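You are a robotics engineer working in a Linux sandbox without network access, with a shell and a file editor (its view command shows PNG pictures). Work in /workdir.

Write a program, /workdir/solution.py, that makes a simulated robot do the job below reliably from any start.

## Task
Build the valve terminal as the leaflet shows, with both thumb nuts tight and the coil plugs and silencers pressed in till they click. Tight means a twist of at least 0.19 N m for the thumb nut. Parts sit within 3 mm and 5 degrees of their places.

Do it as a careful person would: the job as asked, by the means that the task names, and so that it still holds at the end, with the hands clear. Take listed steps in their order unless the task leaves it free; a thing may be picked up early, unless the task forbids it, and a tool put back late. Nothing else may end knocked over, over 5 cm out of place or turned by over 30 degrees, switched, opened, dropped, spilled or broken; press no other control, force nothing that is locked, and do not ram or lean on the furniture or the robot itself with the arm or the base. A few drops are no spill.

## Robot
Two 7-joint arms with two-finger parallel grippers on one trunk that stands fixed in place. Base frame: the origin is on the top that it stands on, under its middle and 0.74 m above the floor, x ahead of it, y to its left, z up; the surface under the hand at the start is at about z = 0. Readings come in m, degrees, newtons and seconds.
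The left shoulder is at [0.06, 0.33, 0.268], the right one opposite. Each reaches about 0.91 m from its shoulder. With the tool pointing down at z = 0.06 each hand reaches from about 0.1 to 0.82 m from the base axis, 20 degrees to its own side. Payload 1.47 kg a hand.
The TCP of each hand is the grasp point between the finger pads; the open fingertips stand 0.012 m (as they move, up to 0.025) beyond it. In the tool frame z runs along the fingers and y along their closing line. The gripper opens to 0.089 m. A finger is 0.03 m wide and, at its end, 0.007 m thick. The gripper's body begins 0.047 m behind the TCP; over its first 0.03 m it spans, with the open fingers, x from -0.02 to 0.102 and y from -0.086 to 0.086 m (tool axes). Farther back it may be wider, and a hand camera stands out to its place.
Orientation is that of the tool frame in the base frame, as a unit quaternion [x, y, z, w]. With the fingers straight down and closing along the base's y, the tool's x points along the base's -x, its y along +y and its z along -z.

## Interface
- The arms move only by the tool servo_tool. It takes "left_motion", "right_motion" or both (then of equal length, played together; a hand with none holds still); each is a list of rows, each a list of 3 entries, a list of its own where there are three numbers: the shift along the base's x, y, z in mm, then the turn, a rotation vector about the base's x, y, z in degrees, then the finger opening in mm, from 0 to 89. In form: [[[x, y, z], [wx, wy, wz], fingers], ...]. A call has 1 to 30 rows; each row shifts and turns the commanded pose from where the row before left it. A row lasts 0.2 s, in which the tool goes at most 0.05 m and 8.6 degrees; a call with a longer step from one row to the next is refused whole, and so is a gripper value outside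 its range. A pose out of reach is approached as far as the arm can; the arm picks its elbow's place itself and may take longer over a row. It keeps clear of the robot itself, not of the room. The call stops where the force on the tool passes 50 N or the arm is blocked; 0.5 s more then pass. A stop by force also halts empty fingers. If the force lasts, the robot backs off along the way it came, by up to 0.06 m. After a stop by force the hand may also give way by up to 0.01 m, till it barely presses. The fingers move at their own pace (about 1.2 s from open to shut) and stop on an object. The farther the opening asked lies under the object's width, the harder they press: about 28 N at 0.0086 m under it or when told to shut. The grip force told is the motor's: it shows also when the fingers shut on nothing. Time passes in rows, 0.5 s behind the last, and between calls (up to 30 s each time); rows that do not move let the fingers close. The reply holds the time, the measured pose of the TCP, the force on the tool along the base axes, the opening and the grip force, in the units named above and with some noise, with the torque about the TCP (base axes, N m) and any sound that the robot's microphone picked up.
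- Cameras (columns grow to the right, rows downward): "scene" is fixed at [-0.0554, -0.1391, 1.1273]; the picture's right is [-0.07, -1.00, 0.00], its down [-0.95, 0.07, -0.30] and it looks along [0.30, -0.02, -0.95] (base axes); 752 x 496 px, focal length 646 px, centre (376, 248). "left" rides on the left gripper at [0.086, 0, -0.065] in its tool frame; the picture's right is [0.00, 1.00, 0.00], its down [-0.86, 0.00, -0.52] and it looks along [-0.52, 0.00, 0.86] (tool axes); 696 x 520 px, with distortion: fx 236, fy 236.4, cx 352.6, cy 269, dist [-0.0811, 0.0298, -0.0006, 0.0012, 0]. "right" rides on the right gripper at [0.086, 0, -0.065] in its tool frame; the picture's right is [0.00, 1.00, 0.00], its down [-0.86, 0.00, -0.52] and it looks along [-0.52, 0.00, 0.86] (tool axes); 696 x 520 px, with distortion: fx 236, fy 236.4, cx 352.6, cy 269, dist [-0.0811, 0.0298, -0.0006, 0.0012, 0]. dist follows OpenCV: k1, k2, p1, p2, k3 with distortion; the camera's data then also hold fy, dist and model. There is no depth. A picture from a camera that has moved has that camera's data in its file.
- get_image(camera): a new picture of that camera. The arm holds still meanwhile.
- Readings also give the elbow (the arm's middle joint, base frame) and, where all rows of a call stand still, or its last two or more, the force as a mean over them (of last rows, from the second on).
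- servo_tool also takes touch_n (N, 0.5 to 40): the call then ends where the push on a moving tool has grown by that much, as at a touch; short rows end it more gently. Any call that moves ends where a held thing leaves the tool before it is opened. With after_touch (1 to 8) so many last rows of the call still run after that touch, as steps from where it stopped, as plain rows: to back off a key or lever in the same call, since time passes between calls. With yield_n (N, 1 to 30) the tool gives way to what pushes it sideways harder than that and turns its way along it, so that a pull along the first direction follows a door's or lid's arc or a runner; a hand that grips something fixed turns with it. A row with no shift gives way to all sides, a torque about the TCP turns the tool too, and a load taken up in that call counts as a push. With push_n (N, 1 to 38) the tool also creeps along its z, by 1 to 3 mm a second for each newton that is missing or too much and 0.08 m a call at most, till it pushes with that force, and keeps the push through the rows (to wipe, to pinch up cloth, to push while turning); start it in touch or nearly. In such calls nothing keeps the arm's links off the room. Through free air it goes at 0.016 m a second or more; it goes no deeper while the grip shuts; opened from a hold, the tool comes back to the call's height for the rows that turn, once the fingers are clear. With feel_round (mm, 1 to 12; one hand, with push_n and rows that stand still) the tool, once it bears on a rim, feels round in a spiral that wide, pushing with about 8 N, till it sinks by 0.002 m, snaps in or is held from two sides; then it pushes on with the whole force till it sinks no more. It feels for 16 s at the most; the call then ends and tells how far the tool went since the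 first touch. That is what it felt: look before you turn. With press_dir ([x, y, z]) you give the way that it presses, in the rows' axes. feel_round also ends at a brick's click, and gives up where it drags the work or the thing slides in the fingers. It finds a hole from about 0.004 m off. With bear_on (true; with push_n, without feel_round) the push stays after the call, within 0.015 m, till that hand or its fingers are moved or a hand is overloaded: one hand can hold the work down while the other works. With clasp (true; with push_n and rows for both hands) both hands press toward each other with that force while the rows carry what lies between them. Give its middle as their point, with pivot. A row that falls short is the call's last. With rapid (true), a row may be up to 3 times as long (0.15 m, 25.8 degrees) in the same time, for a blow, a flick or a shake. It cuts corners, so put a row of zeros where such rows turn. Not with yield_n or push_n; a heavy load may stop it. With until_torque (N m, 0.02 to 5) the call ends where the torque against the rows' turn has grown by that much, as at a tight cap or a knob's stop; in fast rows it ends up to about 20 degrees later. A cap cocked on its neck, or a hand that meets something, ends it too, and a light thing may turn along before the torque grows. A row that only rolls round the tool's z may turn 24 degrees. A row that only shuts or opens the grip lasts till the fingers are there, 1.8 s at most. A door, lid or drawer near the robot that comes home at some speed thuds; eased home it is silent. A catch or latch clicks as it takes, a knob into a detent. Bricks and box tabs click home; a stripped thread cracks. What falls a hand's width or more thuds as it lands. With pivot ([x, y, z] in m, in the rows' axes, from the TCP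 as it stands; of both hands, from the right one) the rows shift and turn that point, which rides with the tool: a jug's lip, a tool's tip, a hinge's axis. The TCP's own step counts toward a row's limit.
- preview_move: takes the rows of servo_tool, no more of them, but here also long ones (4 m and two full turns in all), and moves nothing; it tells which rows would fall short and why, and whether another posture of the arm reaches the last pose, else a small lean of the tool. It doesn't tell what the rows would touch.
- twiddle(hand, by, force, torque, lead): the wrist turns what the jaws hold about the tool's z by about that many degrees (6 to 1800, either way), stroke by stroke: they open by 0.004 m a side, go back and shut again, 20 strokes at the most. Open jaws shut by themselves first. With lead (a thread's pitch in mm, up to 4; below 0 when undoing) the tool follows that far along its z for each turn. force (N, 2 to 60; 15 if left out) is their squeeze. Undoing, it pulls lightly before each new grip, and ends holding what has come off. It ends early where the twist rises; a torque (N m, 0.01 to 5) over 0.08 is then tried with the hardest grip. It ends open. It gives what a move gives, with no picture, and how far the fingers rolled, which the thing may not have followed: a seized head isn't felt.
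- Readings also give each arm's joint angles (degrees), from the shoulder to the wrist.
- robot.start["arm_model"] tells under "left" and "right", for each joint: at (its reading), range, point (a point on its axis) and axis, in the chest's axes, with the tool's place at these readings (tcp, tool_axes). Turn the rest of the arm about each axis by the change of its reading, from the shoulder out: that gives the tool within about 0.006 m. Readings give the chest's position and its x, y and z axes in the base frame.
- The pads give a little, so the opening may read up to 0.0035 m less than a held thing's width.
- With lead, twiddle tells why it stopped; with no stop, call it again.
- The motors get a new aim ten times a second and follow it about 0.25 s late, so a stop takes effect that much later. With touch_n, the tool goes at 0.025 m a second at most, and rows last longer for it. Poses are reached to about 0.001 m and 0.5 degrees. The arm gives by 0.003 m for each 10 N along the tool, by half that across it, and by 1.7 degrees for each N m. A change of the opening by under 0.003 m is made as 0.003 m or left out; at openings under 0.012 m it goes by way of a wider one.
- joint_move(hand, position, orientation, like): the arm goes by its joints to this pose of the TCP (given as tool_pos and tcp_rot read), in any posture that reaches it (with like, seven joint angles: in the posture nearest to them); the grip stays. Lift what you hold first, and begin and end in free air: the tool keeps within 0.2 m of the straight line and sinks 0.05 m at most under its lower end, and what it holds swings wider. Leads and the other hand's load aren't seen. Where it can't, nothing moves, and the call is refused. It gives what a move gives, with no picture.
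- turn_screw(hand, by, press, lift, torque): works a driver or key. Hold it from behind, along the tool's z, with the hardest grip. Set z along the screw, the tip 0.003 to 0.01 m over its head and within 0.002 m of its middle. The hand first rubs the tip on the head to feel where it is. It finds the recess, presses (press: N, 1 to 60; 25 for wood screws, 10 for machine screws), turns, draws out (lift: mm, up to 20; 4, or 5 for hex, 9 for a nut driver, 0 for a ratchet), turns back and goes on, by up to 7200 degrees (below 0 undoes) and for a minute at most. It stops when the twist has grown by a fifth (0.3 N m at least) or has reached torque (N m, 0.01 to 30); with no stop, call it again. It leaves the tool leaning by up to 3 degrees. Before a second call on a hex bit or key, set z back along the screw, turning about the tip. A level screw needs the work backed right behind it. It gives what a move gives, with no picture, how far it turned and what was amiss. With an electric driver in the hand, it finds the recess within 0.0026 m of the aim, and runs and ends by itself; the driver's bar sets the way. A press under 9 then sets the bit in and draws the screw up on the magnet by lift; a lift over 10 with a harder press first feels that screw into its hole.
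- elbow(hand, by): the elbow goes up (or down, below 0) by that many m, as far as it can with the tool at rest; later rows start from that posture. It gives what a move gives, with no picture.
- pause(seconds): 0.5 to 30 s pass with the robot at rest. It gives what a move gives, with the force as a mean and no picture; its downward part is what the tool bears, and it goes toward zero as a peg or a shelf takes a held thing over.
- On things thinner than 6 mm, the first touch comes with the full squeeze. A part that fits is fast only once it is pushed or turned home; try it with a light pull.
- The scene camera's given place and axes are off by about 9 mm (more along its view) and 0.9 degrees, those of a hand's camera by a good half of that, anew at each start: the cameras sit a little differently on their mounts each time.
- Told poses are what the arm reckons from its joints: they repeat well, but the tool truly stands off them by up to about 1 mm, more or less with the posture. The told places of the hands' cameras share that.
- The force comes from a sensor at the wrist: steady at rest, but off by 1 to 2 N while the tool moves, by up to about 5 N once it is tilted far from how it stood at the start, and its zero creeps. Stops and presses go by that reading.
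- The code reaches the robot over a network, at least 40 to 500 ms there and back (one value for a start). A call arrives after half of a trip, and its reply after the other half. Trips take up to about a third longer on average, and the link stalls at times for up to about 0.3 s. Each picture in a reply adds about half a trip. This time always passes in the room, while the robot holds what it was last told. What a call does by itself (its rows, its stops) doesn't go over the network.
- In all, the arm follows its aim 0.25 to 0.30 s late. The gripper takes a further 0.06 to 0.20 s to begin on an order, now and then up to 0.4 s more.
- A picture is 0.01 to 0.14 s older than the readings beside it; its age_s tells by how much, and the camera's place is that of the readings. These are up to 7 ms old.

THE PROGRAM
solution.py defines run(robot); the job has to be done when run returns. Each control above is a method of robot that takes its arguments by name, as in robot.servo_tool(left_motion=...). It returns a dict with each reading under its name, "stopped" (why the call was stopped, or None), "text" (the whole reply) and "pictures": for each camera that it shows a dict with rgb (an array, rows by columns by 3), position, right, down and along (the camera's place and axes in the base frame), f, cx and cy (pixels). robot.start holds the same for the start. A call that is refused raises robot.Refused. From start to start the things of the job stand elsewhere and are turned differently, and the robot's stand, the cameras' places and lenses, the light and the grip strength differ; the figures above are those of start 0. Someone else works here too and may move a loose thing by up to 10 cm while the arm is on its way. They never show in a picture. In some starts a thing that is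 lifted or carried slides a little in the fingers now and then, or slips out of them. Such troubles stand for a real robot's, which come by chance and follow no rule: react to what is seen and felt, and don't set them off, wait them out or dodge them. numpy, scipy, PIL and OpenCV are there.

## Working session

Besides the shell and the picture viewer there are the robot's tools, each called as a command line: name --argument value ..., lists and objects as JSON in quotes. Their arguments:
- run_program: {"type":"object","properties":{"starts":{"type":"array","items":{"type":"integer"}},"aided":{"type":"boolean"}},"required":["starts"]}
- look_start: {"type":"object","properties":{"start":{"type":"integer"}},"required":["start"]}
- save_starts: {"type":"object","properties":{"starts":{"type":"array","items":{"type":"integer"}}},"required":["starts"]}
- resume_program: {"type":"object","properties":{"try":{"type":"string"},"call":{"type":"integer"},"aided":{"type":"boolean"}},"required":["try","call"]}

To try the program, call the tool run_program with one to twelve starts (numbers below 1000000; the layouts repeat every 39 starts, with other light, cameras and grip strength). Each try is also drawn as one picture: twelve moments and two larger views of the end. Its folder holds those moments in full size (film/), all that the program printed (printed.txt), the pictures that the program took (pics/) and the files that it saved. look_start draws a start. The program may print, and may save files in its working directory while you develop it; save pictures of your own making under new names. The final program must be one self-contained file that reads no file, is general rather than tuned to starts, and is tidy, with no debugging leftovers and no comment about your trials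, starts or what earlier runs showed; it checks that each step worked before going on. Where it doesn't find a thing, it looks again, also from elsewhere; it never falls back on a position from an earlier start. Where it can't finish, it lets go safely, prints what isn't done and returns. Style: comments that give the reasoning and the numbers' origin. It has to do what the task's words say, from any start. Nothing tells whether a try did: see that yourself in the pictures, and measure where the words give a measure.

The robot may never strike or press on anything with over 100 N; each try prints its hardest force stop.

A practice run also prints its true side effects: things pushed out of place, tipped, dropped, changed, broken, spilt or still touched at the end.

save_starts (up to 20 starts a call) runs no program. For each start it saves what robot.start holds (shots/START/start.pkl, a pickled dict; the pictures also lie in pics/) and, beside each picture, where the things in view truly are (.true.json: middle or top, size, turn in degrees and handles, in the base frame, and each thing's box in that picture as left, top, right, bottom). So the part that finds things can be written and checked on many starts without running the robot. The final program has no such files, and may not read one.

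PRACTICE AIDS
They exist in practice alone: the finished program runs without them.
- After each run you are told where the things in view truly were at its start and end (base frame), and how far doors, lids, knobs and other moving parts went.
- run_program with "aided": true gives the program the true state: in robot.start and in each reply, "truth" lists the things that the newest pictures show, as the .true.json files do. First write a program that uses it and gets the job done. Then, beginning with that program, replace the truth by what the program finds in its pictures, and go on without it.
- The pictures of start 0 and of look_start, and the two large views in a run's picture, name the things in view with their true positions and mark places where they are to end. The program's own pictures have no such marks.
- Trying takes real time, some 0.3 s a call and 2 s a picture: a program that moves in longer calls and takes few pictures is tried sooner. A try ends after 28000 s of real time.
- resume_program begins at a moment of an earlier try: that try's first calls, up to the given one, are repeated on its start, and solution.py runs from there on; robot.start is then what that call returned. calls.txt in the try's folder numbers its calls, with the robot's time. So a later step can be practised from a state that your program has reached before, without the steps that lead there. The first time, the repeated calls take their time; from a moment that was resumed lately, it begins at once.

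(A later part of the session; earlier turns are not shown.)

run_program --starts '[454,463,398,399,400,401,402,403,404,405,406,407]'

```text
start 454: the program ran to its end; ended at 1967 s after 967 calls; force stops 1, the hardest at 50 N; side effects: none; picture: runs/039_start454/film.png
truly, at the start (base frame, m): solenoid valve middle [0.402, 0.467, 0.03], turned 167.0 degrees; solenoid valve middle [0.307, 0.443, 0.03], turned -57.0 degrees; solenoid valve middle [0.159, 0.315, 0.03], turned 174.0 degrees; solenoid valve middle [0.475, 0.533, 0.03], turned -166.0 degrees; blanking block middle [0.161, 0.526, 0.015], turned 0.0 degrees; clamp bar middle [0.112, 0.024, 0.005], turned -110.0 degrees; thumb nut middle [0.447, -0.296, 0.009], turned 175.0 degrees; thumb nut middle [0.294, -0.096, 0.009], turned -151.0 degrees; silencer middle [0.246, -0.342, 0.008], turned -59.0 degrees; silencer middle [0.124, -0.248, 0.008], turned 166.0 degrees; coil plug middle [0.216, 0.129, 0.009], turned 95.0 degrees; coil plug middle [0.551, -0.114, 0.009], turned -34.0 degrees; coil plug middle [0.344, -0.062, 0.009], turned -17.0 degrees; coil plug middle [0.242, -0.111, 0.009], turned -139.0 degrees; leaflet middle [0.512, 0.166, 0.133], turned -92.0 degrees; silencer holder middle [0.395, -0.12, 0.009], turned -90.0 degrees
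truly, at the end (base frame, m): solenoid valve middle [0.3, 0.242, 0.06], turned -90.0 degrees; solenoid valve middle [0.3, 0.206, 0.06], turned -90.0 degrees; solenoid valve middle [0.3, 0.17, 0.06], turned -90.0 degrees; solenoid valve middle [0.3, 0.098, 0.059], turned -90.0 degrees; blanking block middle [0.3, 0.134, 0.045], turned 90.0 degrees; clamp bar middle [0.288, 0.17, 0.065], turned 90.0 degrees; thumb nut middle [0.288, 0.292, 0.078], turned 156.0 degrees; thumb nut middle [0.288, 0.048, 0.078], turned 7.0 degrees; silencer middle [0.318, 0.325, 0.057], turned 93.0 degrees; silencer middle [0.318, 0.015, 0.057], turned -31.0 degrees; coil plug middle [0.316, 0.242, 0.096], turned 92.0 degrees; coil plug middle [0.316, 0.098, 0.095], turned 179.0 degrees; coil plug middle [0.316, 0.206, 0.096], turned 0.0 degrees; coil plug middle [0.316, 0.17, 0.095], turned -92.0 degrees; sensor carton middle [0.245, -0.8, 0.009], turned -6.0 degrees
fitting the white valve in station 3: the white valve lies otherwise than it seemed
fitting the white valve in station 3: the hand did not get through (out of reach)
fitting the white valve in station 3: the hand did not get through (out of reach)
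fitting the coil plug in station 2: the arm was stopped on its way
fitting the coil plug in station 2: the arm was stopped on its way
fitting the coil plug in station 5: the arm was stopped on its way
fitting the right silencer: the hand did not get through (out of reach)
fitting the right silencer: the arm was stopped on its way
real 2632 cpu 235 sim 1967 calls 967 pics 163 fitted 14

start 463: the program ran to its end; ended at 1811 s after 842 calls; force stops 0; side effects: none; picture: runs/039_start463/film.png
truly, at the start (base frame, m): solenoid valve middle [0.386, 0.479, 0.03], turned 92.0 degrees; solenoid valve middle [0.333, 0.397, 0.03], turned 36.0 degrees; solenoid valve middle [0.703, 0.408, 0.03], turned -174.0 degrees; solenoid valve middle [0.468, 0.23, 0.03], turned 164.0 degrees; blanking block middle [0.571, 0.477, 0.015], turned 126.0 degrees; clamp bar middle [0.258, 0.243, 0.005], turned -145.0 degrees; thumb nut middle [0.421, 0.114, 0.009], turned 105.0 degrees; silencer middle [0.051, -0.105, 0.008], turned -115.0 degrees; coil plug middle [0.038, 0.12, 0.009], turned -150.0 degrees; coil plug middle [0.354, -0.151, 0.009], turned 13.0 degrees; coil plug middle [0.097, 0.044, 0.009], turned 99.0 degrees; coil plug middle [-0.034, 0.105, 0.009], turned -103.0 degrees; leaflet middle [0.553, 0.035, 0.133], turned -129.0 degrees; silencer holder middle [0.194, -0.081, 0.009], turned -135.0 degrees
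truly, at the end (base frame, m): solenoid valve middle [0.333, 0.191, 0.06], turned -135.0 degrees; solenoid valve middle [0.282, 0.14, 0.06], turned -135.0 degrees; solenoid valve middle [0.384, 0.242, 0.06], turned -135.0 degrees; solenoid valve middle [0.357, 0.216, 0.06], turned -135.0 degrees; blanking block middle [0.307, 0.165, 0.045], turned -135.0 degrees; clamp bar middle [0.324, 0.201, 0.065], turned -135.0 degrees; thumb nut middle [0.238, 0.113, 0.078], turned -2.0 degrees; thumb nut middle [0.41, 0.286, 0.078], turned 155.0 degrees; silencer middle [0.235, 0.069, 0.057], turned -146.0 degrees; silencer middle [0.455, 0.288, 0.057], turned 123.0 degrees; coil plug middle [0.395, 0.23, 0.095], turned -47.0 degrees; coil plug middle [0.369, 0.205, 0.095], turned -135.0 degrees; coil plug middle [0.293, 0.129, 0.095], turned -135.0 degrees; coil plug middle [0.344, 0.18, 0.096], turned -45.0 degrees; leaflet middle [0.553, 0.035, 0.133], turned -129.0 degrees; silencer holder middle [0.194, -0.081, 0.009], turned -135.0 degrees
fitting the coil plug in station 2: the coil plug is not between the fingers
fitting the left silencer: no free way for the arm
real 2592 cpu 285 sim 1811 calls 842 pics 139 fitted 14

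start 398: the program ran to its end; ended at 679 s after 444 calls; force stops 0; side effects: none; picture: runs/039_start398/film.png
truly, at the start (base frame, m): solenoid valve middle [0.382, 0.032, 0.03], turned -117.0 degrees; solenoid valve middle [0.123, -0.025, 0.03], turned 8.0 degrees; solenoid valve middle [0.2, 0.173, 0.03], turned 128.0 degrees; solenoid valve middle [0.404, 0.146, 0.03], turned -102.0 degrees; blanking block middle [0.298, 0.312, 0.015], turned 126.0 degrees; clamp bar middle [0.105, -0.18, 0.005], turned -152.0 degrees; thumb nut middle [0.202, -0.373, 0.009], turned 110.0 degrees; thumb nut middle [0.258, -0.378, 0.009], turned 33.0 degrees; silencer middle [0.396, -0.082, 0.008], turned 26.0 degrees; silencer middle [0.405, -0.25, 0.008], turned 114.0 degrees; coil plug middle [0.489, -0.467, 0.009], turned -168.0 degrees; coil plug middle [0.428, -0.553, 0.009], turned 86.0 degrees; coil plug middle [0.395, -0.155, 0.009], turned -89.0 degrees; coil plug middle [0.351, -0.577, 0.009], turned -94.0 degrees; leaflet middle [0.552, -0.137, 0.133], turned -87.0 degrees; silencer holder middle [0.395, -0.42, 0.009], turned -90.0 degrees
truly, at the end (base frame, m): solenoid valve middle [0.366, 0.09, 0.027], turned 90.0 degrees; solenoid valve middle [0.123, -0.025, 0.03], turned 8.0 degrees; solenoid valve middle [0.299, -0.091, 0.048], turned -90.0 degrees; solenoid valve middle [0.422, 0.231, 0.03], turned -90.0 degrees; clamp bar middle [0.105, -0.18, 0.005], turned -152.0 degrees; thumb nut middle [0.202, -0.373, 0.009], turned 110.0 degrees; thumb nut middle [0.258, -0.378, 0.009], turned 33.0 degrees; silencer middle [0.406, -0.051, 0.008], turned -52.0 degrees; silencer middle [0.405, -0.25, 0.008], turned 114.0 degrees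; coil plug middle [0.489, -0.467, 0.009], turned -168.0 degrees; coil plug middle [0.428, -0.553, 0.009], turned 86.0 degrees; coil plug middle [0.395, -0.155, 0.009], turned -89.0 degrees; coil plug middle [0.351, -0.577, 0.009], turned -94.0 degrees
eld thing left the tool)
fitting the blue valve in station 2: the hand did not get through (stopped in row 1 (right hand): the force on the tool changed by as much as was asked)
fitting the blue valve in station 2: the hand did not get through (stopped in row 1 (right hand): the force on the tool changed by as much as was asked)
fitting the blue valve in station 2: the hand did not get through (stopped in row 1 (right hand): the force on the tool changed by as much as was asked)
fitting the blue valve in station 2: the hand did not get through (stopped in row 2 (right hand): the force on the tool changed by as much as was asked)
fitting the blue valve in station 2: the hand did not get through (stopped in row 1 (right hand): the force on the tool changed by as much as was asked)
fitting the blue valve in station 2: the hand did not get through (stopped in row 1 (right hand): the force on the tool changed by as much as was asked)
fitting the blue valve in station 2: the hand did not get through (stopped in row 2 (right hand): the force on the tool changed by as much as was asked)
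fitting the blue valve in station 2: the hand did not get through (stopped in row 2 (right hand): the force on the tool changed by as much as was asked)
fitting the blue valve in station 2: the hand did not get through (stopped in row 1 (right hand): the force on the tool changed by as much as was asked)
fitting the blue valve in station 2: the hand did not get through (stopped in row 1 (right hand): the force on the tool changed by as much as was asked)
Stopped: fitting the blue valve in station 2 does not succeed. Not done: fitting the blue valve in station 2, fitting the white valve in station 3, fitting the blue valve in station 5, fitting the blanking block in station 4, fitting the clamp bar, fitting the left thumb nut, running down the left thumb nut, fitting the right thumb nut, running down the right thumb nut, tightening the right thumb nut, tightening the left thumb nut, retightening the right thumb nut, fitting the coil plug in station 1, pressing in the coil plug in station 1, fitting the coil plug in station 2, pressing in the coil plug in station 2, fitting the coil plug in station 3, pressing in the coil plug in station 3, fitting the coil plug in station 5, pressing in the coil plug in station 5, fitting the left silencer, pressing in the left silencer, fitting the right silencer, pressing in the right silencer.
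real 1056 cpu 109 sim 679 calls 444 pics 92 fitted 1

start 399: the program ran to its end; ended at 1826 s after 852 calls; force stops 0; side effects: none; picture: runs/039_start399/film.png
truly, at the start (base frame, m): solenoid valve middle [0.417, 0.255, 0.03], turned 9.0 degrees; solenoid valve middle [0.438, 0.415, 0.03], turned 177.0 degrees; solenoid valve middle [0.341, 0.504, 0.03], turned 29.0 degrees; solenoid valve middle [0.259, 0.336, 0.03], turned 140.0 degrees; blanking block middle [0.334, 0.315, 0.015], turned 101.0 degrees; clamp bar middle [0.216, 0.133, 0.005], turned -103.0 degrees; thumb nut middle [0.391, 0.042, 0.009], turned 81.0 degrees; thumb nut middle [0.46, -0.227, 0.009], turned 115.0 degrees; silencer middle [0.215, -0.145, 0.008], turned -26.0 degrees; silencer middle [0.271, -0.413, 0.008], turned -111.0 degrees; coil plug middle [0.334, -0.16, 0.009], turned -77.0 degrees; coil plug middle [0.308, -0.214, 0.009], turned -17.0 degrees; coil plug middle [0.455, -0.32, 0.009], turned 164.0 degrees; silencer holder middle [0.395, -0.22, 0.009], turned -90.0 degrees; leaflet middle [0.566, 0.098, 0.133], turned -93.0 degrees
truly, at the end (base frame, m): solenoid valve middle [0.3, 0.142, 0.06], turned -90.0 degrees; solenoid valve middle [0.3, 0.106, 0.06], turned -90.0 degrees; solenoid valve middle [0.3, 0.07, 0.06], turned -90.0 degrees; solenoid valve middle [0.3, -0.002, 0.06], turned -90.0 degrees; blanking block middle [0.3, 0.034, 0.045], turned 90.0 degrees; clamp bar middle [0.287, 0.071, 0.066], turned -90.0 degrees; thumb nut middle [0.288, 0.192, 0.078], turned -169.0 degrees; thumb nut middle [0.288, -0.052, 0.08], turned 75.0 degrees; silencer middle [0.318, 0.225, 0.057], turned -26.0 degrees; silencer middle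 [0.318, -0.085, 0.057], turned 6.0 degrees; coil plug middle [0.316, 0.07, 0.095], turned 179.0 degrees; coil plug middle [0.316, 0.143, 0.095], turned -179.0 degrees; coil plug middle [0.316, 0.106, 0.095], turned -91.0 degrees; coil plug middle [0.316, -0.002, 0.095], turned 180.0 degrees
fitting the blue valve in station 5: the hand did not get through (stopped in row 3 (right hand): the held thing left the tool)
fitting the left thumb nut: the thumb nut is not seen on its place
fitting the coil plug in station 5: the coil plug is not between the fingers
real 2444 cpu 208 sim 1826 calls 852 pics 142 fitted 14

start 400: the program ran to its end; ended at 1786 s after 728 calls; force stops 0; side effects: none; picture: runs/039_start400/film.png
truly, at the start (base frame, m): solenoid valve middle [0.391, 0.22, 0.03], turned 163.0 degrees; solenoid valve middle [0.191, 0.373, 0.03], turned -93.0 degrees; solenoid valve middle [0.407, 0.417, 0.03], turned 43.0 degrees; solenoid valve middle [0.202, 0.434, 0.03], turned 31.0 degrees; blanking block middle [0.261, 0.495, 0.015], turned -103.0 degrees; clamp bar middle [0.156, 0.153, 0.005], turned 87.0 degrees; thumb nut middle [0.345, -0.087, 0.009], turned -30.0 degrees; thumb nut middle [0.25, -0.242, 0.009], turned 102.0 degrees; silencer middle [0.093, -0.14, 0.008], turned -155.0 degrees; silencer middle [0.415, 0.112, 0.008], turned 62.0 degrees; coil plug middle [0.174, -0.091, 0.009], turned -49.0 degrees; coil plug middle [0.297, -0.113, 0.009], turned 76.0 degrees; coil plug middle [0.325, -0.177, 0.009], turned -67.0 degrees; coil plug middle [0.081, -0.073, 0.009], turned -87.0 degrees; leaflet middle [0.578, 0.097, 0.133], turned -92.0 degrees; silencer holder middle [0.395, -0.17, 0.009], turned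 -90.0 degrees
truly, at the end (base frame, m): solenoid valve middle [0.3, 0.192, 0.06], turned -90.0 degrees; solenoid valve middle [0.3, 0.156, 0.06], turned -90.0 degrees; solenoid valve middle [0.3, 0.12, 0.06], turned -89.0 degrees; solenoid valve middle [0.3, 0.048, 0.06], turned -90.0 degrees; blanking block middle [0.3, 0.084, 0.045], turned 90.0 degrees; clamp bar middle [0.287, 0.121, 0.066], turned 90.0 degrees; thumb nut middle [0.288, 0.242, 0.078], turned 23.0 degrees; thumb nut middle [0.288, -0.002, 0.081], turned 30.0 degrees; silencer middle [0.318, -0.035, 0.057], turned 7.0 degrees; silencer middle [0.318, 0.275, 0.057], turned 115.0 degrees; coil plug middle [0.316, 0.156, 0.096], turned -90.0 degrees; coil plug middle [0.316, 0.12, 0.095], turned 3.0 degrees; coil plug middle [0.316, 0.192, 0.095], turned 0.0 degrees; coil plug middle [0.316, 0.048, 0.095], turned 180.0 degrees
running down the right thumb nut: it does not go down its stud
real 2406 cpu 160 sim 1786 calls 728 pics 118 fitted 14

start 401: the program ran to its end; ended at 1561 s after 689 calls; force stops 0; side effects: none; picture: runs/039_start401/film.png
truly, at the start (base frame, m): solenoid valve middle [0.206, -0.021, 0.03], turned 11.0 degrees; solenoid valve middle [0.089, 0.094, 0.03], turned 97.0 degrees; solenoid valve middle [0.286, 0.41, 0.03], turned 138.0 degrees; solenoid valve middle [0.379, 0.401, 0.03], turned 123.0 degrees; blanking block middle [0.453, 0.406, 0.015], turned 157.0 degrees; clamp bar middle [0.277, 0.271, 0.005], turned -179.0 degrees; thumb nut middle [0.229, -0.093, 0.009], turned 149.0 degrees; thumb nut middle [0.091, -0.019, 0.009], turned 154.0 degrees; silencer middle [0.099, -0.241, 0.008], turned 152.0 degrees; silencer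 middle [0.396, -0.113, 0.008], turned -95.0 degrees; coil plug middle [0.332, -0.161, 0.009], turned 3.0 degrees; coil plug middle [0.317, -0.312, 0.009], turned 166.0 degrees; coil plug middle [0.392, 0.016, 0.009], turned -66.0 degrees; coil plug middle [0.342, -0.25, 0.009], turned 20.0 degrees; leaflet middle [0.56, 0.101, 0.133], turned -93.0 degrees; silencer holder middle [0.395, -0.22, 0.009], turned -90.0 degrees
truly, at the end (base frame, m): solenoid valve middle [0.3, 0.142, 0.06], turned -90.0 degrees; solenoid valve middle [0.3, 0.106, 0.06], turned -91.0 degrees; solenoid valve middle [0.3, 0.07, 0.06], turned -90.0 degrees; solenoid valve middle [0.3, -0.002, 0.059], turned -90.0 degrees; blanking block middle [0.3, 0.034, 0.045], turned 90.0 degrees; clamp bar middle [0.289, 0.07, 0.065], turned 90.0 degrees; thumb nut middle [0.288, 0.192, 0.078], turned 84.0 degrees; thumb nut middle [0.288, -0.052, 0.078], turned 50.0 degrees; silencer middle [0.318, -0.085, 0.057], turned 3.0 degrees; silencer middle [0.318, 0.225, 0.057], turned -15.0 degrees; coil plug middle [0.316, 0.142, 0.096], turned 0.0 degrees; coil plug middle [0.316, 0.106, 0.096], turned -89.0 degrees; coil plug middle [0.316, 0.07, 0.095], turned -180.0 degrees; coil plug middle [0.316, -0.002, 0.095], turned 2.0 degrees
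fitting the clamp bar: the arm was stopped on its way
pressing in the coil plug in station 1: the coil plug is not seen on its place
real 2225 cpu 179 sim 1561 calls 689 pics 116 fitted 14

start 402: the program ran to its end; ended at 1472 s after 690 calls; force stops 0; side effects: none; picture: runs/039_start402/film.png
truly, at the start (base frame, m): solenoid valve middle [0.229, 0.498, 0.03], turned 63.0 degrees; solenoid valve middle [0.219, 0.611, 0.03], turned 131.0 degrees; solenoid valve middle [0.439, 0.609, 0.03], turned 159.0 degrees; solenoid valve middle [0.34, 0.438, 0.03], turned 71.0 degrees; blanking block middle [0.465, 0.465, 0.015], turned 75.0 degrees; clamp bar middle [0.092, 0.14, 0.005], turned -153.0 degrees; thumb nut middle [0.321, -0.137, 0.009], turned 175.0 degrees; thumb nut middle [0.197, 0.029, 0.009], turned 157.0 degrees; silencer middle [0.124, -0.064, 0.008], turned -51.0 degrees; silencer middle [0.244, 0.138, 0.008], turned -91.0 degrees; coil plug middle [0.252, -0.085, 0.009], turned 106.0 degrees; coil plug middle [0.407, 0.113, 0.009], turned 159.0 degrees; coil plug middle [0.229, -0.206, 0.009], turned -107.0 degrees; coil plug middle [0.389, -0.036, 0.009], turned 165.0 degrees; leaflet middle [0.557, 0.189, 0.133], turned -90.0 degrees; silencer holder middle [0.395, -0.12, 0.009], turned -90.0 degrees
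truly, at the end (base frame, m): solenoid valve middle [0.3, 0.17, 0.06], turned -90.0 degrees; solenoid valve middle [0.3, 0.206, 0.06], turned -90.0 degrees; solenoid valve middle [0.3, 0.242, 0.06], turned -90.0 degrees; solenoid valve middle [0.3, 0.098, 0.06], turned -90.0 degrees; blanking block middle [0.3, 0.134, 0.045], turned -90.0 degrees; clamp bar middle [0.289, 0.171, 0.065], turned -90.0 degrees; thumb nut middle [0.288, 0.048, 0.078], turned -26.0 degrees; thumb nut middle [0.288, 0.292, 0.078], turned 169.0 degrees; silencer middle [0.318, 0.015, 0.057], turned -161.0 degrees; silencer middle [0.318, 0.325, 0.057], turned -141.0 degrees; coil plug middle [0.316, 0.242, 0.096], turned -2.0 degrees; coil plug middle [0.316, 0.17, 0.095], turned -1.0 degrees; coil plug middle [0.316, 0.098, 0.095], turned -89.0 degrees; coil plug middle [0.316, 0.206, 0.095], turned 0.0 degrees; sensor carton middle [0.245, -0.8, 0.009], turned -6.0 degrees
real 2069 cpu 156 sim 1472 calls 690 pics 112 fitted 14

start 403: the program ran to its end; ended at 1552 s after 695 calls; force stops 0; side effects: none; picture: runs/039_start403/film.png
truly, at the start (base frame, m): solenoid valve middle [0.488, 0.408, 0.03], turned -138.0 degrees; solenoid valve middle [0.091, 0.036, 0.03], turned -103.0 degrees; solenoid valve middle [0.416, 0.149, 0.03], turned -155.0 degrees; solenoid valve middle [0.18, 0.322, 0.03], turned 8.0 degrees; blanking block middle [0.247, 0.302, 0.015], turned 145.0 degrees; clamp bar middle [0.217, 0.087, 0.005], turned -99.0 degrees; thumb nut middle [0.381, -0.351, 0.009], turned 12.0 degrees; thumb nut middle [0.489, -0.217, 0.009], turned -62.0 degrees; silencer middle [0.257, -0.342, 0.008], turned -8.0 degrees; silencer middle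 [0.395, 0.001, 0.008], turned -16.0 degrees; coil plug middle [0.214, -0.26, 0.009], turned 107.0 degrees; coil plug middle [0.395, -0.088, 0.009], turned 83.0 degrees; coil plug middle [0.124, -0.023, 0.009], turned -75.0 degrees; coil plug middle [0.158, -0.281, 0.009], turned 53.0 degrees; leaflet middle [0.566, 0.041, 0.133], turned -86.0 degrees; silencer holder middle [0.395, -0.22, 0.009], turned -90.0 degrees
truly, at the end (base frame, m): solenoid valve middle [0.3, 0.07, 0.06], turned -90.0 degrees; solenoid valve middle [0.3, 0.106, 0.06], turned -90.0 degrees; solenoid valve middle [0.3, 0.142, 0.06], turned -90.0 degrees; solenoid valve middle [0.3, -0.002, 0.06], turned -90.0 degrees; blanking block middle [0.3, 0.034, 0.045], turned -90.0 degrees; clamp bar middle [0.287, 0.07, 0.065], turned -90.0 degrees; thumb nut middle [0.288, -0.052, 0.078], turned 165.0 degrees; thumb nut middle [0.288, 0.192, 0.078], turned 36.0 degrees; silencer middle [0.318, 0.225, 0.057], turned -4.0 degrees; silencer middle [0.318, -0.085, 0.057], turned -15.0 degrees; coil plug middle [0.316, 0.07, 0.095], turned 1.0 degrees; coil plug middle [0.315, 0.142, 0.095], turned 0.0 degrees; coil plug middle [0.316, -0.002, 0.095], turned 0.0 degrees; coil plug middle [0.316, 0.106, 0.095], turned 179.0 degrees
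real 2171 cpu 183 sim 1552 calls 695 pics 120 fitted 14

start 404: the program ran to its end; ended at 1948 s after 861 calls; force stops 0; side effects: none; picture: runs/039_start404/film.png
truly, at the start (base frame, m): solenoid valve middle [0.086, 0.149, 0.03], turned 85.0 degrees; solenoid valve middle [0.164, 0.132, 0.03], turned -22.0 degrees; solenoid valve middle [0.403, 0.429, 0.03], turned -22.0 degrees; solenoid valve middle [0.336, 0.305, 0.03], turned -124.0 degrees; blanking block middle [0.51, 0.393, 0.015], turned 7.0 degrees; clamp bar middle [0.233, 0.066, 0.005], turned -95.0 degrees; thumb nut middle [0.363, -0.034, 0.009], turned 52.0 degrees; thumb nut middle [0.159, 0.046, 0.009], turned 36.0 degrees; silencer middle [0.066, -0.206, 0.008], turned -108.0 degrees; silencer middle [0.207, -0.304, 0.008], turned -122.0 degrees; coil plug middle [0.165, -0.068, 0.009], turned 124.0 degrees; coil plug middle [0.277, -0.245, 0.009], turned -125.0 degrees; coil plug middle [0.198, -0.15, 0.009], turned -174.0 degrees; coil plug middle [0.245, -0.156, 0.009], turned 23.0 degrees; leaflet middle [0.563, 0.014, 0.133], turned -93.0 degrees; silencer holder middle [0.395, -0.22, 0.009], turned -90.0 degrees
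truly, at the end (base frame, m): solenoid valve middle [0.3, 0.07, 0.06], turned -90.0 degrees; solenoid valve middle [0.3, -0.002, 0.06], turned -90.0 degrees; solenoid valve middle [0.3, 0.142, 0.06], turned -90.0 degrees; solenoid valve middle [0.3, 0.106, 0.06], turned -90.0 degrees; blanking block middle [0.3, 0.034, 0.045], turned -90.0 degrees; clamp bar middle [0.287, 0.07, 0.065], turned -90.0 degrees; thumb nut middle [0.288, -0.052, 0.078], turned 153.0 degrees; thumb nut middle [0.288, 0.192, 0.078], turned 43.0 degrees; silencer middle [0.318, 0.225, 0.057], turned 3.0 degrees; silencer middle [0.318, -0.085, 0.057], turned 2.0 degrees; coil plug middle [0.316, 0.106, 0.095], turned -179.0 degrees; coil plug middle [0.316, -0.002, 0.095], turned -177.0 degrees; coil plug middle [0.316, 0.07, 0.095], turned -180.0 degrees; coil plug middle [0.316, 0.142, 0.095], turned 180.0 degrees
making room: the hand did not get through (stopped in row 5 (left hand): the force on the tool changed by as much as was asked)
fitting the blue valve in station 5: the blue valve is not between the fingers
fitting the right thumb nut: the thumb nut lies otherwise than it seemed
fitting the coil plug in station 3: the coil plug lies otherwise than it seemed
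real 2704 cpu 236 sim 1948 calls 861 pics 142 fitted 14

start 405: the program ran to its end; ended at 2280 s after 1028 calls; force stops 0; side effects: none; picture: runs/039_start405/film.png
truly, at the start (base frame, m): solenoid valve middle [0.604, 0.446, 0.03], turned 90.0 degrees; solenoid valve middle [0.396, 0.514, 0.03], turned -130.0 degrees; solenoid valve middle [0.307, 0.389, 0.03], turned -102.0 degrees; solenoid valve middle [0.495, 0.363, 0.03], turned 13.0 degrees; blanking block middle [0.618, 0.352, 0.015], turned -168.0 degrees; clamp bar middle [0.304, 0.263, 0.005], turned -138.0 degrees; thumb nut middle [0.013, -0.218, 0.009], turned 68.0 degrees; thumb nut middle [0.085, 0.131, 0.009], turned 167.0 degrees; silencer middle [-0.029, 0.214, 0.008], turned 91.0 degrees; silencer middle [0.348, -0.171, 0.008], turned -55.0 degrees; coil plug middle [0.157, 0.064, 0.009], turned 136.0 degrees; coil plug middle [0.269, -0.142, 0.009], turned 179.0 degrees; coil plug middle [0.132, -0.021, 0.009], turned -125.0 degrees; coil plug middle [0.152, -0.159, 0.009], turned 2.0 degrees; leaflet middle [0.502, 0.035, 0.133], turned -134.0 degrees; silencer holder middle [0.194, -0.081, 0.009], turned -135.0 degrees
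truly, at the end (base frame, m): solenoid valve middle [0.383, 0.242, 0.06], turned -135.0 degrees; solenoid valve middle [0.358, 0.217, 0.06], turned -135.0 degrees; solenoid valve middle [0.332, 0.191, 0.06], turned -135.0 degrees; solenoid valve middle [0.281, 0.14, 0.06], turned -135.0 degrees; blanking block middle [0.307, 0.165, 0.045], turned -135.0 degrees; clamp bar middle [0.324, 0.2, 0.066], turned 45.0 degrees; thumb nut middle [0.238, 0.113, 0.081], turned 165.0 degrees; thumb nut middle [0.41, 0.286, 0.078], turned -96.0 degrees; silencer middle [0.455, 0.288, 0.057], turned 93.0 degrees; silencer middle [0.235, 0.069, 0.057], turned 9.0 degrees; coil plug middle [0.369, 0.206, 0.096], turned -46.0 degrees; coil plug middle [0.394, 0.231, 0.096], turned 43.0 degrees; coil plug middle [0.343, 0.18, 0.095], turned -45.0 degrees; coil plug middle [0.292, 0.129, 0.095], turned 136.0 degrees; leaflet middle [0.502, 0.035, 0.133], turned -134.0 degrees; silencer holder middle [0.194, -0.081, 0.009], turned -135.0 degrees
running down the right thumb nut: it does not go down its stud
pressing in the coil plug in station 5: the coil plug is not seen on its place
pressing in the coil plug in station 5: the coil plug is not seen on its place
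fitting the right silencer: no free way for the arm
real 3007 cpu 311 sim 2280 calls 1028 pics 179 fitted 14

start 406: the program ran to its end; ended at 1643 s after 765 calls; force stops 0; side effects: none; picture: runs/039_start406/film.png
truly, at the start (base frame, m): solenoid valve middle [0.078, -0.144, 0.03], turned 40.0 degrees; solenoid valve middle [0.489, 0.294, 0.03], turned 159.0 degrees; solenoid valve middle [0.246, 0.395, 0.03], turned 102.0 degrees; solenoid valve middle [0.276, 0.281, 0.03], turned 180.0 degrees; clamp bar middle [0.172, 0.113, 0.005], turned -170.0 degrees; thumb nut middle [0.333, -0.542, 0.009], turned -162.0 degrees; thumb nut middle [0.046, -0.209, 0.009], turned 104.0 degrees; silencer middle [0.472, -0.389, 0.008], turned -113.0 degrees; silencer middle [0.409, -0.317, 0.008], turned -66.0 degrees; coil plug middle [0.276, -0.409, 0.009], turned 53.0 degrees; coil plug middle [0.258, -0.525, 0.009], turned -59.0 degrees; coil plug middle [0.218, -0.33, 0.009], turned -19.0 degrees; coil plug middle [0.378, -0.23, 0.009], turned 159.0 degrees; leaflet middle [0.528, -0.053, 0.133], turned -89.0 degrees; silencer holder middle [0.345, -0.37, 0.009], turned -90.0 degrees
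truly, at the end (base frame, m): solenoid valve middle [0.25, -0.008, 0.06], turned -90.0 degrees; solenoid valve middle [0.25, -0.044, 0.06], turned -90.0 degrees; solenoid valve middle [0.25, -0.08, 0.06], turned -90.0 degrees; solenoid valve middle [0.25, -0.152, 0.06], turned -90.0 degrees; blanking block middle [0.25, -0.116, 0.045], turned -90.0 degrees; clamp bar middle [0.238, -0.08, 0.065], turned -90.0 degrees; thumb nut middle [0.238, -0.202, 0.078], turned -4.0 degrees; silencer middle [0.268, -0.235, 0.057], turned -101.0 degrees; coil plug middle [0.266, -0.152, 0.095], turned 90.0 degrees; coil plug middle [0.266, -0.044, 0.095], turned -178.0 degrees; coil plug middle [0.266, -0.08, 0.095], turned 0.0 degrees
real 2220 cpu 163 sim 1642 calls 765 pics 121 fitted 14

start 407: the program ran to its end; ended at 1860 s after 784 calls; force stops 0; side effects: none; picture: runs/039_start407/film.png
truly, at the start (base frame, m): solenoid valve middle [0.437, 0.531, 0.03], turned -153.0 degrees; solenoid valve middle [0.201, 0.202, 0.03], turned -92.0 degrees; solenoid valve middle [0.316, 0.292, 0.03], turned 106.0 degrees; solenoid valve middle [0.173, 0.276, 0.03], turned -85.0 degrees; blanking block middle [0.37, 0.43, 0.015], turned -173.0 degrees; clamp bar middle [0.178, -0.003, 0.005], turned -111.0 degrees; thumb nut middle [0.18, -0.17, 0.009], turned 35.0 degrees; thumb nut middle [0.291, -0.435, 0.009], turned 26.0 degrees; silencer middle [0.379, -0.021, 0.008], turned 118.0 degrees; silencer middle [0.295, -0.233, 0.008], turned 133.0 degrees; coil plug middle [0.084, -0.226, 0.009], turned -24.0 degrees; coil plug middle [0.389, -0.131, 0.009], turned 74.0 degrees; coil plug middle [0.287, -0.157, 0.009], turned -11.0 degrees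; coil plug middle [0.162, -0.373, 0.009], turned -113.0 degrees; silencer holder middle [0.395, -0.22, 0.009], turned -90.0 degrees; leaflet middle [0.566, 0.154, 0.133], turned -99.0 degrees
truly, at the end (base frame, m): solenoid valve middle [0.3, 0.07, 0.06], turned -90.0 degrees; solenoid valve middle [0.3, 0.106, 0.06], turned -90.0 degrees; solenoid valve middle [0.3, 0.142, 0.06], turned -90.0 degrees; solenoid valve middle [0.3, -0.002, 0.059], turned -90.0 degrees; blanking block middle [0.3, 0.034, 0.045], turned -90.0 degrees; clamp bar middle [0.289, 0.069, 0.065], turned -90.0 degrees; thumb nut middle [0.288, 0.192, 0.078], turned 41.0 degrees; thumb nut middle [0.288, -0.052, 0.078], turned -170.0 degrees; silencer middle [0.318, -0.085, 0.057], turned 116.0 degrees; silencer middle [0.318, 0.225, 0.057], turned -16.0 degrees; coil plug middle [0.316, 0.07, 0.095], turned 0.0 degrees; coil plug middle [0.316, 0.106, 0.096], turned 0.0 degrees; coil plug middle [0.316, 0.142, 0.096], turned 179.0 degrees; coil plug middle [0.316, -0.002, 0.095], turned -90.0 degrees
fitting the coil plug in station 5: the hand did not get through (out of reach)
pressing in the coil plug in station 5: the coil plug is not seen on its place
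real 2575 cpu 207 sim 1860 calls 784 pics 122 fitted 14
```

```bash
cd /workdir; f=runs/039_start400/log.txt; n=$(grep -n "^PICK thumb nut" $f | head -1 | cut -d: -f1); m=$(grep -n "DONE retightening" $f | cut -d: -f1); sed -n "${n},${m}p" $f | grep -vE "joint [lr]" | cut -c1-250 | sed -e 's/ T \[[^]]*\]//' -e 's/ q \[[^]]*\]//' | cut -c1-215
```

```text
PICK thumb nut [345. -88.   9.] right fits cost 0 2 0 real 722
  #253 468s servo r  [288.1  84.4 117.2] F [-0.3  0.6 -0.2] w 44.3 dR    
  #256 PIC 046_r by look_again
   obs 15 things 1.1s  +thumb(346,-86,9|58,0 s1.3 t2.7) +coil (175,-91,9|41,90 s1.0 t2.6)
  #257 473s servo r  [346.1 -86.5 103.3] F [-0.1  0.6  0.4] w 44.3 dR    
  #258 475s servo r {'touch_n': 8} [346.1 -86.7  53.2] F [-0.1  0.7  0.1] w 44.3 dR    
  #259 477s servo r {'touch_n': 8} [346.1 -86.5  28.3] F [-0.3  0.5  0.3] w 44.3 dR    
  #260 PIC 047_r by pick
   low 0.88 [-0.48 -0.15  0.08] truth []
  #261 479s servo r  [346.1 -86.4  28.4] F [-0.2  0.6  0.3] w 24.4 dR    
   hold vs plan [-0.03  0.    0.12  0.   -0.01  0.  ]
  #262 480s servo r  [346.2 -86.2  53.3] F [-0.4  0.5  0. ] w 24.4 dR    
  #263 482s servo r  [345.8 -86.7 103.6] F [-0.2  0.4  0. ] w 24.4 dR    
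  #266 PIC 048_r by aim
   measure 0.88 [-0.01  1.2  -0.76  0.    0.    0.  ] truth []
   manifold [ 0.44  0.11  0.55 -0.03 -0.18 -0.06]
  #267 488s servo r {'touch_n': 8} [288.1 241.7 123.1] F [0.1 0.8 0. ] w 24.4 dR    
  #268 489s servo r {'touch_n': 8} [288.1 241.7 117.2] F [-0.1  0.6 -0.2] w 24.4 dR    
  #269 PIC 049_r by aim
   measure 0.89 [-0.    0.06 -0.15  0.    0.    0.  ] truth []
   manifold [ 0.62  0.06  0.54 -0.02 -0.19 -0.1 ]
  #270 491s servo r {'touch_n': 8} [287.7 242.  112.2] F [-0.3  0.6 -0.4] w 24.4 dR    
  #271 492s servo r {'touch_n': 5} [288.5 242.1 104.6] F [-0.2  0.6  0.6] w 24.4 dR [-0.2 -0.1  0. ] stopped in row 6 (right hand): the force on the tool changed by as muc  
SEAT left thumb nut True from [-0.13  0.3  14.37 -0.07 -0.05  0.01] to [ 0.67  0.4   6.77 -0.15 -0.13  0.01]
  #272 494s servo r  [288.  241.5 104.7] F [-0.1  0.5  0.2] w 30.4 dR [-0.2 -0.1  0. ]   
  #273 PIC 050_r by locate
   manifold [ 0.4   0.23  0.45  0.04 -0.19 -0.16]
   locate 5.8 b 0.85 []
  #274 495s servo r {'touch_n': 8} [287.8 241.2 103.5] F [-0.1  0.4  0.3] w 30.4 dR [-0.2 -0.1  0. ]   
  #275 560s twidd r {'by': 1440.0, 'force': 15, 'lead': np.float64(1.0)} [288.9 241.4 101.8] F [0.1 0.3 0.5] w 36.3 dR [  0.4   0.1 159.8]  {'fingers rolled': 1100.0, 'strokes': 7} 
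  #276 PIC 051_r by locate
   manifold [-0.01  0.08 -0.34  0.02 -0.26  0.04]
   locate 4.4 b 0.96 []
  #277 561s servo r {'touch_n': 8} [288.9 241.4 101.8] F [0.3 0.3 0.5] w 36.3 dR [  0.4   0.1 159.8]   
  #278 623s twidd r {'by': 1440.0, 'force': 15, 'lead': np.float64(1.0)} [288.7 241.8 101.1] F [-0.4  0.9  0.3] w 37.6 dR [  0.1  -0.5 159.5]  {'fingers rolled': 900.0, 'strokes': 6} 
  #279 PIC 052_r by locate
   manifold [-0.13  0.24 -0.25  0.01 -0.29  0.02]
   locate 1.6 b 0.98 []
  #280 625s servo r {'touch_n': 8} [287.8 242.   99.6] F [-0.4  0.6  0.3] w 37.6 dR [  0.1  -0.5 159.5]   
  #281 680s twidd r {'by': np.float64(482.0171451629791), 'force': 15, 'lead': np.float64(1.0)} [288.7 241.6  99.4] F [-0.6  1.   0.4] w 37.6 dR [0.1 0.3 6.4] it turns too hard, or the strokes sli
  #282 681s servo r {'touch_n': 15} [288.2 241.7 124.4] F [-0.7  1.1  0.5] w 37.6 dR [0.1 0.3 6.4]   
  #283 682s servo r {'touch_n': 10} [288.2 241.6 124.3] F [-0.6  1.1  0.4] w 37.6 dR [0.1 0.3 6.4]   
  #284 PIC 053_r by locate
   manifold [ 0.4   0.15 -0.04  0.05 -0.21 -0.12]
   locate -1.1 b 0.92 []
DONE fitting the left thumb nut 682s
DONE running down the left thumb nut 682s
  #289 696s servo l  [118.8 662.8 405.1] F [ 0.4 -0.1  0. ] w 88.8 dR    
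  #295 PIC 054_l by visit
   obs 15 things 1.1s  +coil (324,-177,9|22,90 s1.1 t2.7) +thumb(249,-243,9|179,0 s1.3 t2.6)
INSPECTED thumb nut [ 249.79 -241.55    8.6 ]
AGAIN fitting the right thumb nut 705s
PICK thumb nut [ 249. -243.    9.] left fits cost 0 5 1 real 1029
  #296 709s servo l  [ 263.7 -249.2  119.7] F [ 0.2 -0.5 -0.2] w 44.3 dR    
  #300 PIC 055_l by look_again
   obs 15 things 1.1s  +thumb(250,-242,9|178,0 s1.1 t2.6) +coil (324,-176,9|24,90 s1.5 t2.6)
  #301 719s servo l  [ 250.1 -242.7  103.5] F [ 0.4 -0.4 -0.1] w 44.3 dR    
  #302 722s servo l {'touch_n': 8} [ 249.3 -242.8   52.5] F [ 0.5 -0.2 -0.1] w 44.3 dR    
  #303 724s servo l {'touch_n': 8} [ 249.6 -242.5   27.9] F [ 0.3 -0.5 -0.4] w 44.3 dR    
  #304 PIC 056_l by pick
   low 0.83 [0.54 0.14 0.08] truth []
  #305 725s servo l  [ 249.6 -242.4   28.1] F [ 0.3 -0.4 -0.1] w 24.8 dR    
   hold vs plan [ 0.57  0.   -0.18  0.   -0.02  0.  ]
  #306 727s servo l  [ 249.3 -241.5   53. ] F [ 0.3 -0.4 -0.8] w 24.8 dR    
  #307 728s servo l  [ 250.1 -242.5  103.5] F [ 0.3 -0.3 -0.4] w 24.8 dR    
  #310 PIC 057_l by aim
   measure 0.83 [-0.   -1.07 -0.38 -0.   -0.    0.  ] truth []
   manifold [-0.71 -1.05  0.63  0.04 -0.07 -0.01]
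  #311 734s servo l {'touch_n': 8} [287.2  -2.5 122.5] F [ 0.5 -0.3 -0.6] w 24.8 dR    
  #312 735s servo l {'touch_n': 8} [286.6  -2.4 116.6] F [ 0.4 -0.4 -0.7] w 24.8 dR    
  #313 PIC 058_l by aim
   measure 0.87 [ 0.    0.02 -0.03  0.   -0.    0.  ] truth []
   manifold [-0.61 -0.73  0.34  0.05 -0.13 -0.01]
  #314 737s servo l {'touch_n': 8} [286.8  -2.3 111.4] F [ 0.4 -0.3 -0.6] w 24.8 dR    
  #315 739s servo l {'touch_n': 5} [288.   -2.2 104.4] F [ 0.8 -0.4  0.2] w 24.8 dR [ 0.1  0.  -0. ] stopped in row 6 (left hand): the force on the tool changed by as much  
SEAT right thumb nut True from [-0.09 -0.11 13.55  0.05  0.05 -0.  ] to [ 1.11 -0.01  6.55  0.05  0.05 -0.  ]
  #316 740s servo l  [286.8  -1.8 104.5] F [ 0.4 -0.3 -0.2] w 30.9 dR [ 0.1  0.  -0. ]   
  #317 PIC 059_l by locate
   manifold [-0.57 -0.96  0.48  0.06 -0.14  0.  ]
   locate 5.9 b 0.82 []
  #318 742s servo l {'touch_n': 8} [286.9  -1.8 104.4] F [ 0.4 -0.4 -0.1] w 30.9 dR [ 0.1  0.  -0. ]   
  #319 805s twidd l {'by': 1440.0, 'force': 15, 'lead': np.float64(1.0)} [287.4  -1.9 100. ] F [ 0.1 -0.2 -0.2] w 37.6 dR [  -0.3   -0.9 -120.3]  {'fingers rolled': 1020.0, 'strokes': 7} 
  #320 PIC 060_l by locate
   manifold [-1.28 -0.4   0.44  0.01  0.14  0.04]
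   locate 2.8 b 0.94 []
  #321 807s servo l {'touch_n': 8} [286.6  -2.4 101. ] F [ 0.4 -0.3  0. ] w 37.6 dR [  -0.3   -0.9 -120.3]   
  #322 842s twidd l {'by': np.float64(905.6528673300644), 'force': 15, 'lead': np.float64(1.0)} [287.7  -2.2  98.7] F [ 0.  -0.1  0. ] w 38.0 dR [-1.1  0.1 34.5] it turns too hard, or the strokes 
  #323 844s servo l {'touch_n': 15} [287.4  -2.  123.9] F [ 0.   0.  -0.2] w 38.0 dR [-1.2  0.1 34.5]   
  #324 845s servo l {'touch_n': 10} [287.4  -2.  123.9] F [ 0.1 -0.2  0. ] w 38.0 dR [-1.1  0.1 34.5]   
  #325 PIC 061_l by locate
   manifold [-0.36 -0.42  0.02  0.04  0.04 -0.05]
   locate 2.4 b 0.83 []
DONE fitting the right thumb nut 845s
  #326 847s servo l  [287.4  -2.  123.9] F [ 0.1 -0.2  0. ] w 38.0 dR    
  #328 PIC 062_l by come_over
   manifold [-0.74 -0.73  0.76  0.02 -0.11  0.03]
  #329 850s servo l {'touch_n': 8} [287.5  -2.6 123.8] F [ 0.2 -0.1  0. ] w 38.0 dR    
  #330 852s servo l {'touch_n': 8} [288.   -3.  101.2] F [ 0.1 -0.2  0. ] w 38.0 dR [ 0.1 -0.1  0.1]   
  #331 PIC 063_l by locate
   manifold [-0.69 -0.9   0.17  0.05 -0.2   0.13]
   locate 2.9 b 0.91 []
  #332 853s servo l {'touch_n': 8} [288.1  -3.1 102.2] F [ 0.   0.  -0.2] w 38.0 dR [ 0.1 -0.1  0.3]   
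  #333 921s twidd l {'by': np.float64(945.2356652587397), 'force': 15, 'lead': np.float64(1.0)} [288.2  -2.3 100.5] F [ 0.5 -0.2 -0.1] w 37.2 dR [  -0.3   -0.3 -119. ]  {'fingers rolled': 8
  #334 PIC 064_l by locate
   manifold [-1.34 -0.24  0.3  -0.04  0.01  0.03]
   locate 2.1 b 0.94 []
  #335 923s servo l {'touch_n': 8} [288.2  -2.3 100.5] F [ 0.3 -0.1  0. ] w 37.2 dR [  -0.3   -0.3 -119. ]   
  #336 981s twidd l {'by': np.float64(652.755417630607), 'force': 15, 'lead': np.float64(1.0)} [287.6  -2.2  98.1] F [ 0.2 -0.3 -0.1] w 38.4 dR [  0.1   0.4 139.3] it turns too hard, or the stroke
  #337 982s servo l {'touch_n': 15} [287.7  -2.3 122.8] F [ 0.2 -0.2  0.1] w 38.0 dR [  0.1   0.4 139.3]   
  #338 983s servo l {'touch_n': 10} [287.8  -2.4 122.6] F [ 0.4 -0.2  0. ] w 38.0 dR [  0.1   0.4 139.3]   
  #339 PIC 065_l by locate
   manifold [-0.82  0.56  0.11  0.01  0.04  0.1 ]
   locate 2.9 b 0.89 []
SAY running down the right thumb nut: it does not go down its stud
  #340 PIC 066_l by recover
   obs 15 things 0.3s  
AGAIN running down the right thumb nut 983s
  #341 986s servo l  [287.8  -2.4 122.6] F [0.3 0.  0. ] w 38.0 dR    
  #343 PIC 067_l by come_over
   manifold [-1.33  0.63  0.52 -0.02 -0.01  0.  ]
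  #344 989s servo l {'touch_n': 8} [287.7  -0.9 123.4] F [ 0.4 -0.1  0. ] w 38.4 dR    
  #345 991s servo l {'touch_n': 8} [287.4  -1.  101.3] F [ 0.1 -0.2  0. ] w 38.4 dR [-0.3  0.   0.1]   
  #346 PIC 068_l by locate
   manifold [-0.94  0.35 -0.32 -0.08  0.08 -0.06]
   locate 3.3 b 0.97 []
  #347 992s servo l {'touch_n': 8} [287.4  -1.  101.5] F [ 0.3 -0.3  0. ] w 38.4 dR [-0.3  0.   0.1]   
  #348 1022s twidd l {'by': np.float64(1070.4595279101763), 'force': 15, 'lead': np.float64(1.0)} [287.7  -2.2 100.7] F [ 0.4 -0.1 -0.3] w 37.6 dR [ -0.4   0.1 -18. ] it turns too hard, or the str
  #349 1024s servo l {'touch_n': 15} [287.5  -2.1 126. ] F [ 0.4 -0.1 -0.1] w 37.6 dR [ -0.4   0.1 -18. ]   
  #350 1025s servo l {'touch_n': 10} [287.5  -2.2 125.8] F [ 0.3 -0.2 -0.1] w 37.6 dR [ -0.4   0.1 -18. ]   
  #351 PIC 069_l by locate
   manifold [-0.95  0.68  0.48 -0.03  0.03  0.03]
   locate 2.3 b 0.89 []
DONE running down the right thumb nut 1025s
  #352 1027s servo l  [287.5  -2.2 125.8] F [ 0.3 -0.1 -0.1] w 37.6 dR    
  #354 PIC 070_l by come_over
   manifold [-1.3   0.63  0.5  -0.04  0.06 -0.04]
  #355 1029s servo l {'touch_n': 8} [287.3  -1.2 123.9] F [ 0.3 -0.1 -0.3] w 37.6 dR    
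  #356 1031s servo l {'touch_n': 8} [287.   -1.2  99.8] F [ 0.3 -0.1  0. ] w 37.6 dR [-0.2  0.   0. ]   
  #357 1044s twidd l {'by': 720, 'force': 15, 'lead': np.float64(1.0), 'torque': 0.26} [288.   -1.3  98.5] F [ 0.4  0.1 -0.2] w 37.2 dR [ -0.2  -0.2 -18.9] the twist at the wrist rose to the torqu
  #358 1046s servo l {'touch_n': 15} [287.9  -1.  123.7] F [ 0.4 -0.3 -0.3] w 37.2 dR [ -0.2  -0.3 -18.9]   
  #359 1046s servo l {'touch_n': 10} [287.8  -1.  123.4] F [ 0.4 -0.3 -0.3] w 37.2 dR [ -0.2  -0.2 -18.9]   
DONE tightening the right thumb nut 1046s
  #363 1056s servo r  [ 119.3 -661.8  404.4] F [-0.1  0.8  0.2] w 37.6 dR    
  #369 PIC 071_r by come_over
   manifold [ 0.47  0.17  0.36  0.04 -0.17 -0.13]
  #370 1068s servo r {'touch_n': 8} [289.5 241.5 124.1] F [-0.1  1.   0.4] w 37.6 dR    
  #371 1070s servo r {'touch_n': 8} [288.8 242.3  99.5] F [0.  0.7 0.2] w 37.6 dR [-0.  0. -0.]   
  #372 1084s twidd r {'by': 720, 'force': 15, 'lead': np.float64(1.0), 'torque': 0.26} [288.8 242.3  99.4] F [ 0.1  0.7 -0.1] w 37.6 dR [  0.1   0.1 -25.6] the twist at the wrist rose to the torque asked
  #373 1085s servo r {'touch_n': 15} [289.3 242.6 125. ] F [ 0.1  0.9 -0.1] w 37.6 dR [  0.1   0.1 -25.6]   
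  #374 1086s servo r {'touch_n': 10} [289.2 242.5 124.6] F [ 0.3  0.9 -0.1] w 37.6 dR [  0.1   0.1 -25.6]   
DONE tightening the left thumb nut 1086s
  #375 1088s servo r  [289.2 242.5 124.6] F [ 0.1  0.8 -0.1] w 37.6 dR    
  #378 PIC 072_r by come_over
   manifold [ 0.04  0.44  0.24 -0.01 -0.32  0.1 ]
  #379 1092s servo r {'touch_n': 8} [288.4  -2.2 123.2] F [ 0.4  1.  -0.1] w 37.6 dR    
  #380 1094s servo r {'touch_n': 8} [288.4  -2.   98.9] F [0.1 1.1 0.1] w 37.6 dR [ 0.  -0.  -0.3]   
  #381 1107s twidd r {'by': 720, 'force': 15, 'lead': np.float64(1.0), 'torque': 0.26} [288.3  -2.4  98.8] F [ 0.1  0.9 -0.2] w 37.2 dR [  0.1   0.2 -17.4] the twist at the wrist rose to the torqu
  #382 1109s servo r {'touch_n': 15} [288.3  -2.3 124.1] F [-0.3  0.6  0.1] w 37.2 dR [  0.1   0.2 -17.4]   
  #383 1110s servo r {'touch_n': 10} [288.3  -2.3 123.8] F [-0.2  0.7  0.3] w 37.2 dR [  0.1   0.2 -17.4]   
DONE retightening the right thumb nut 1110s
```

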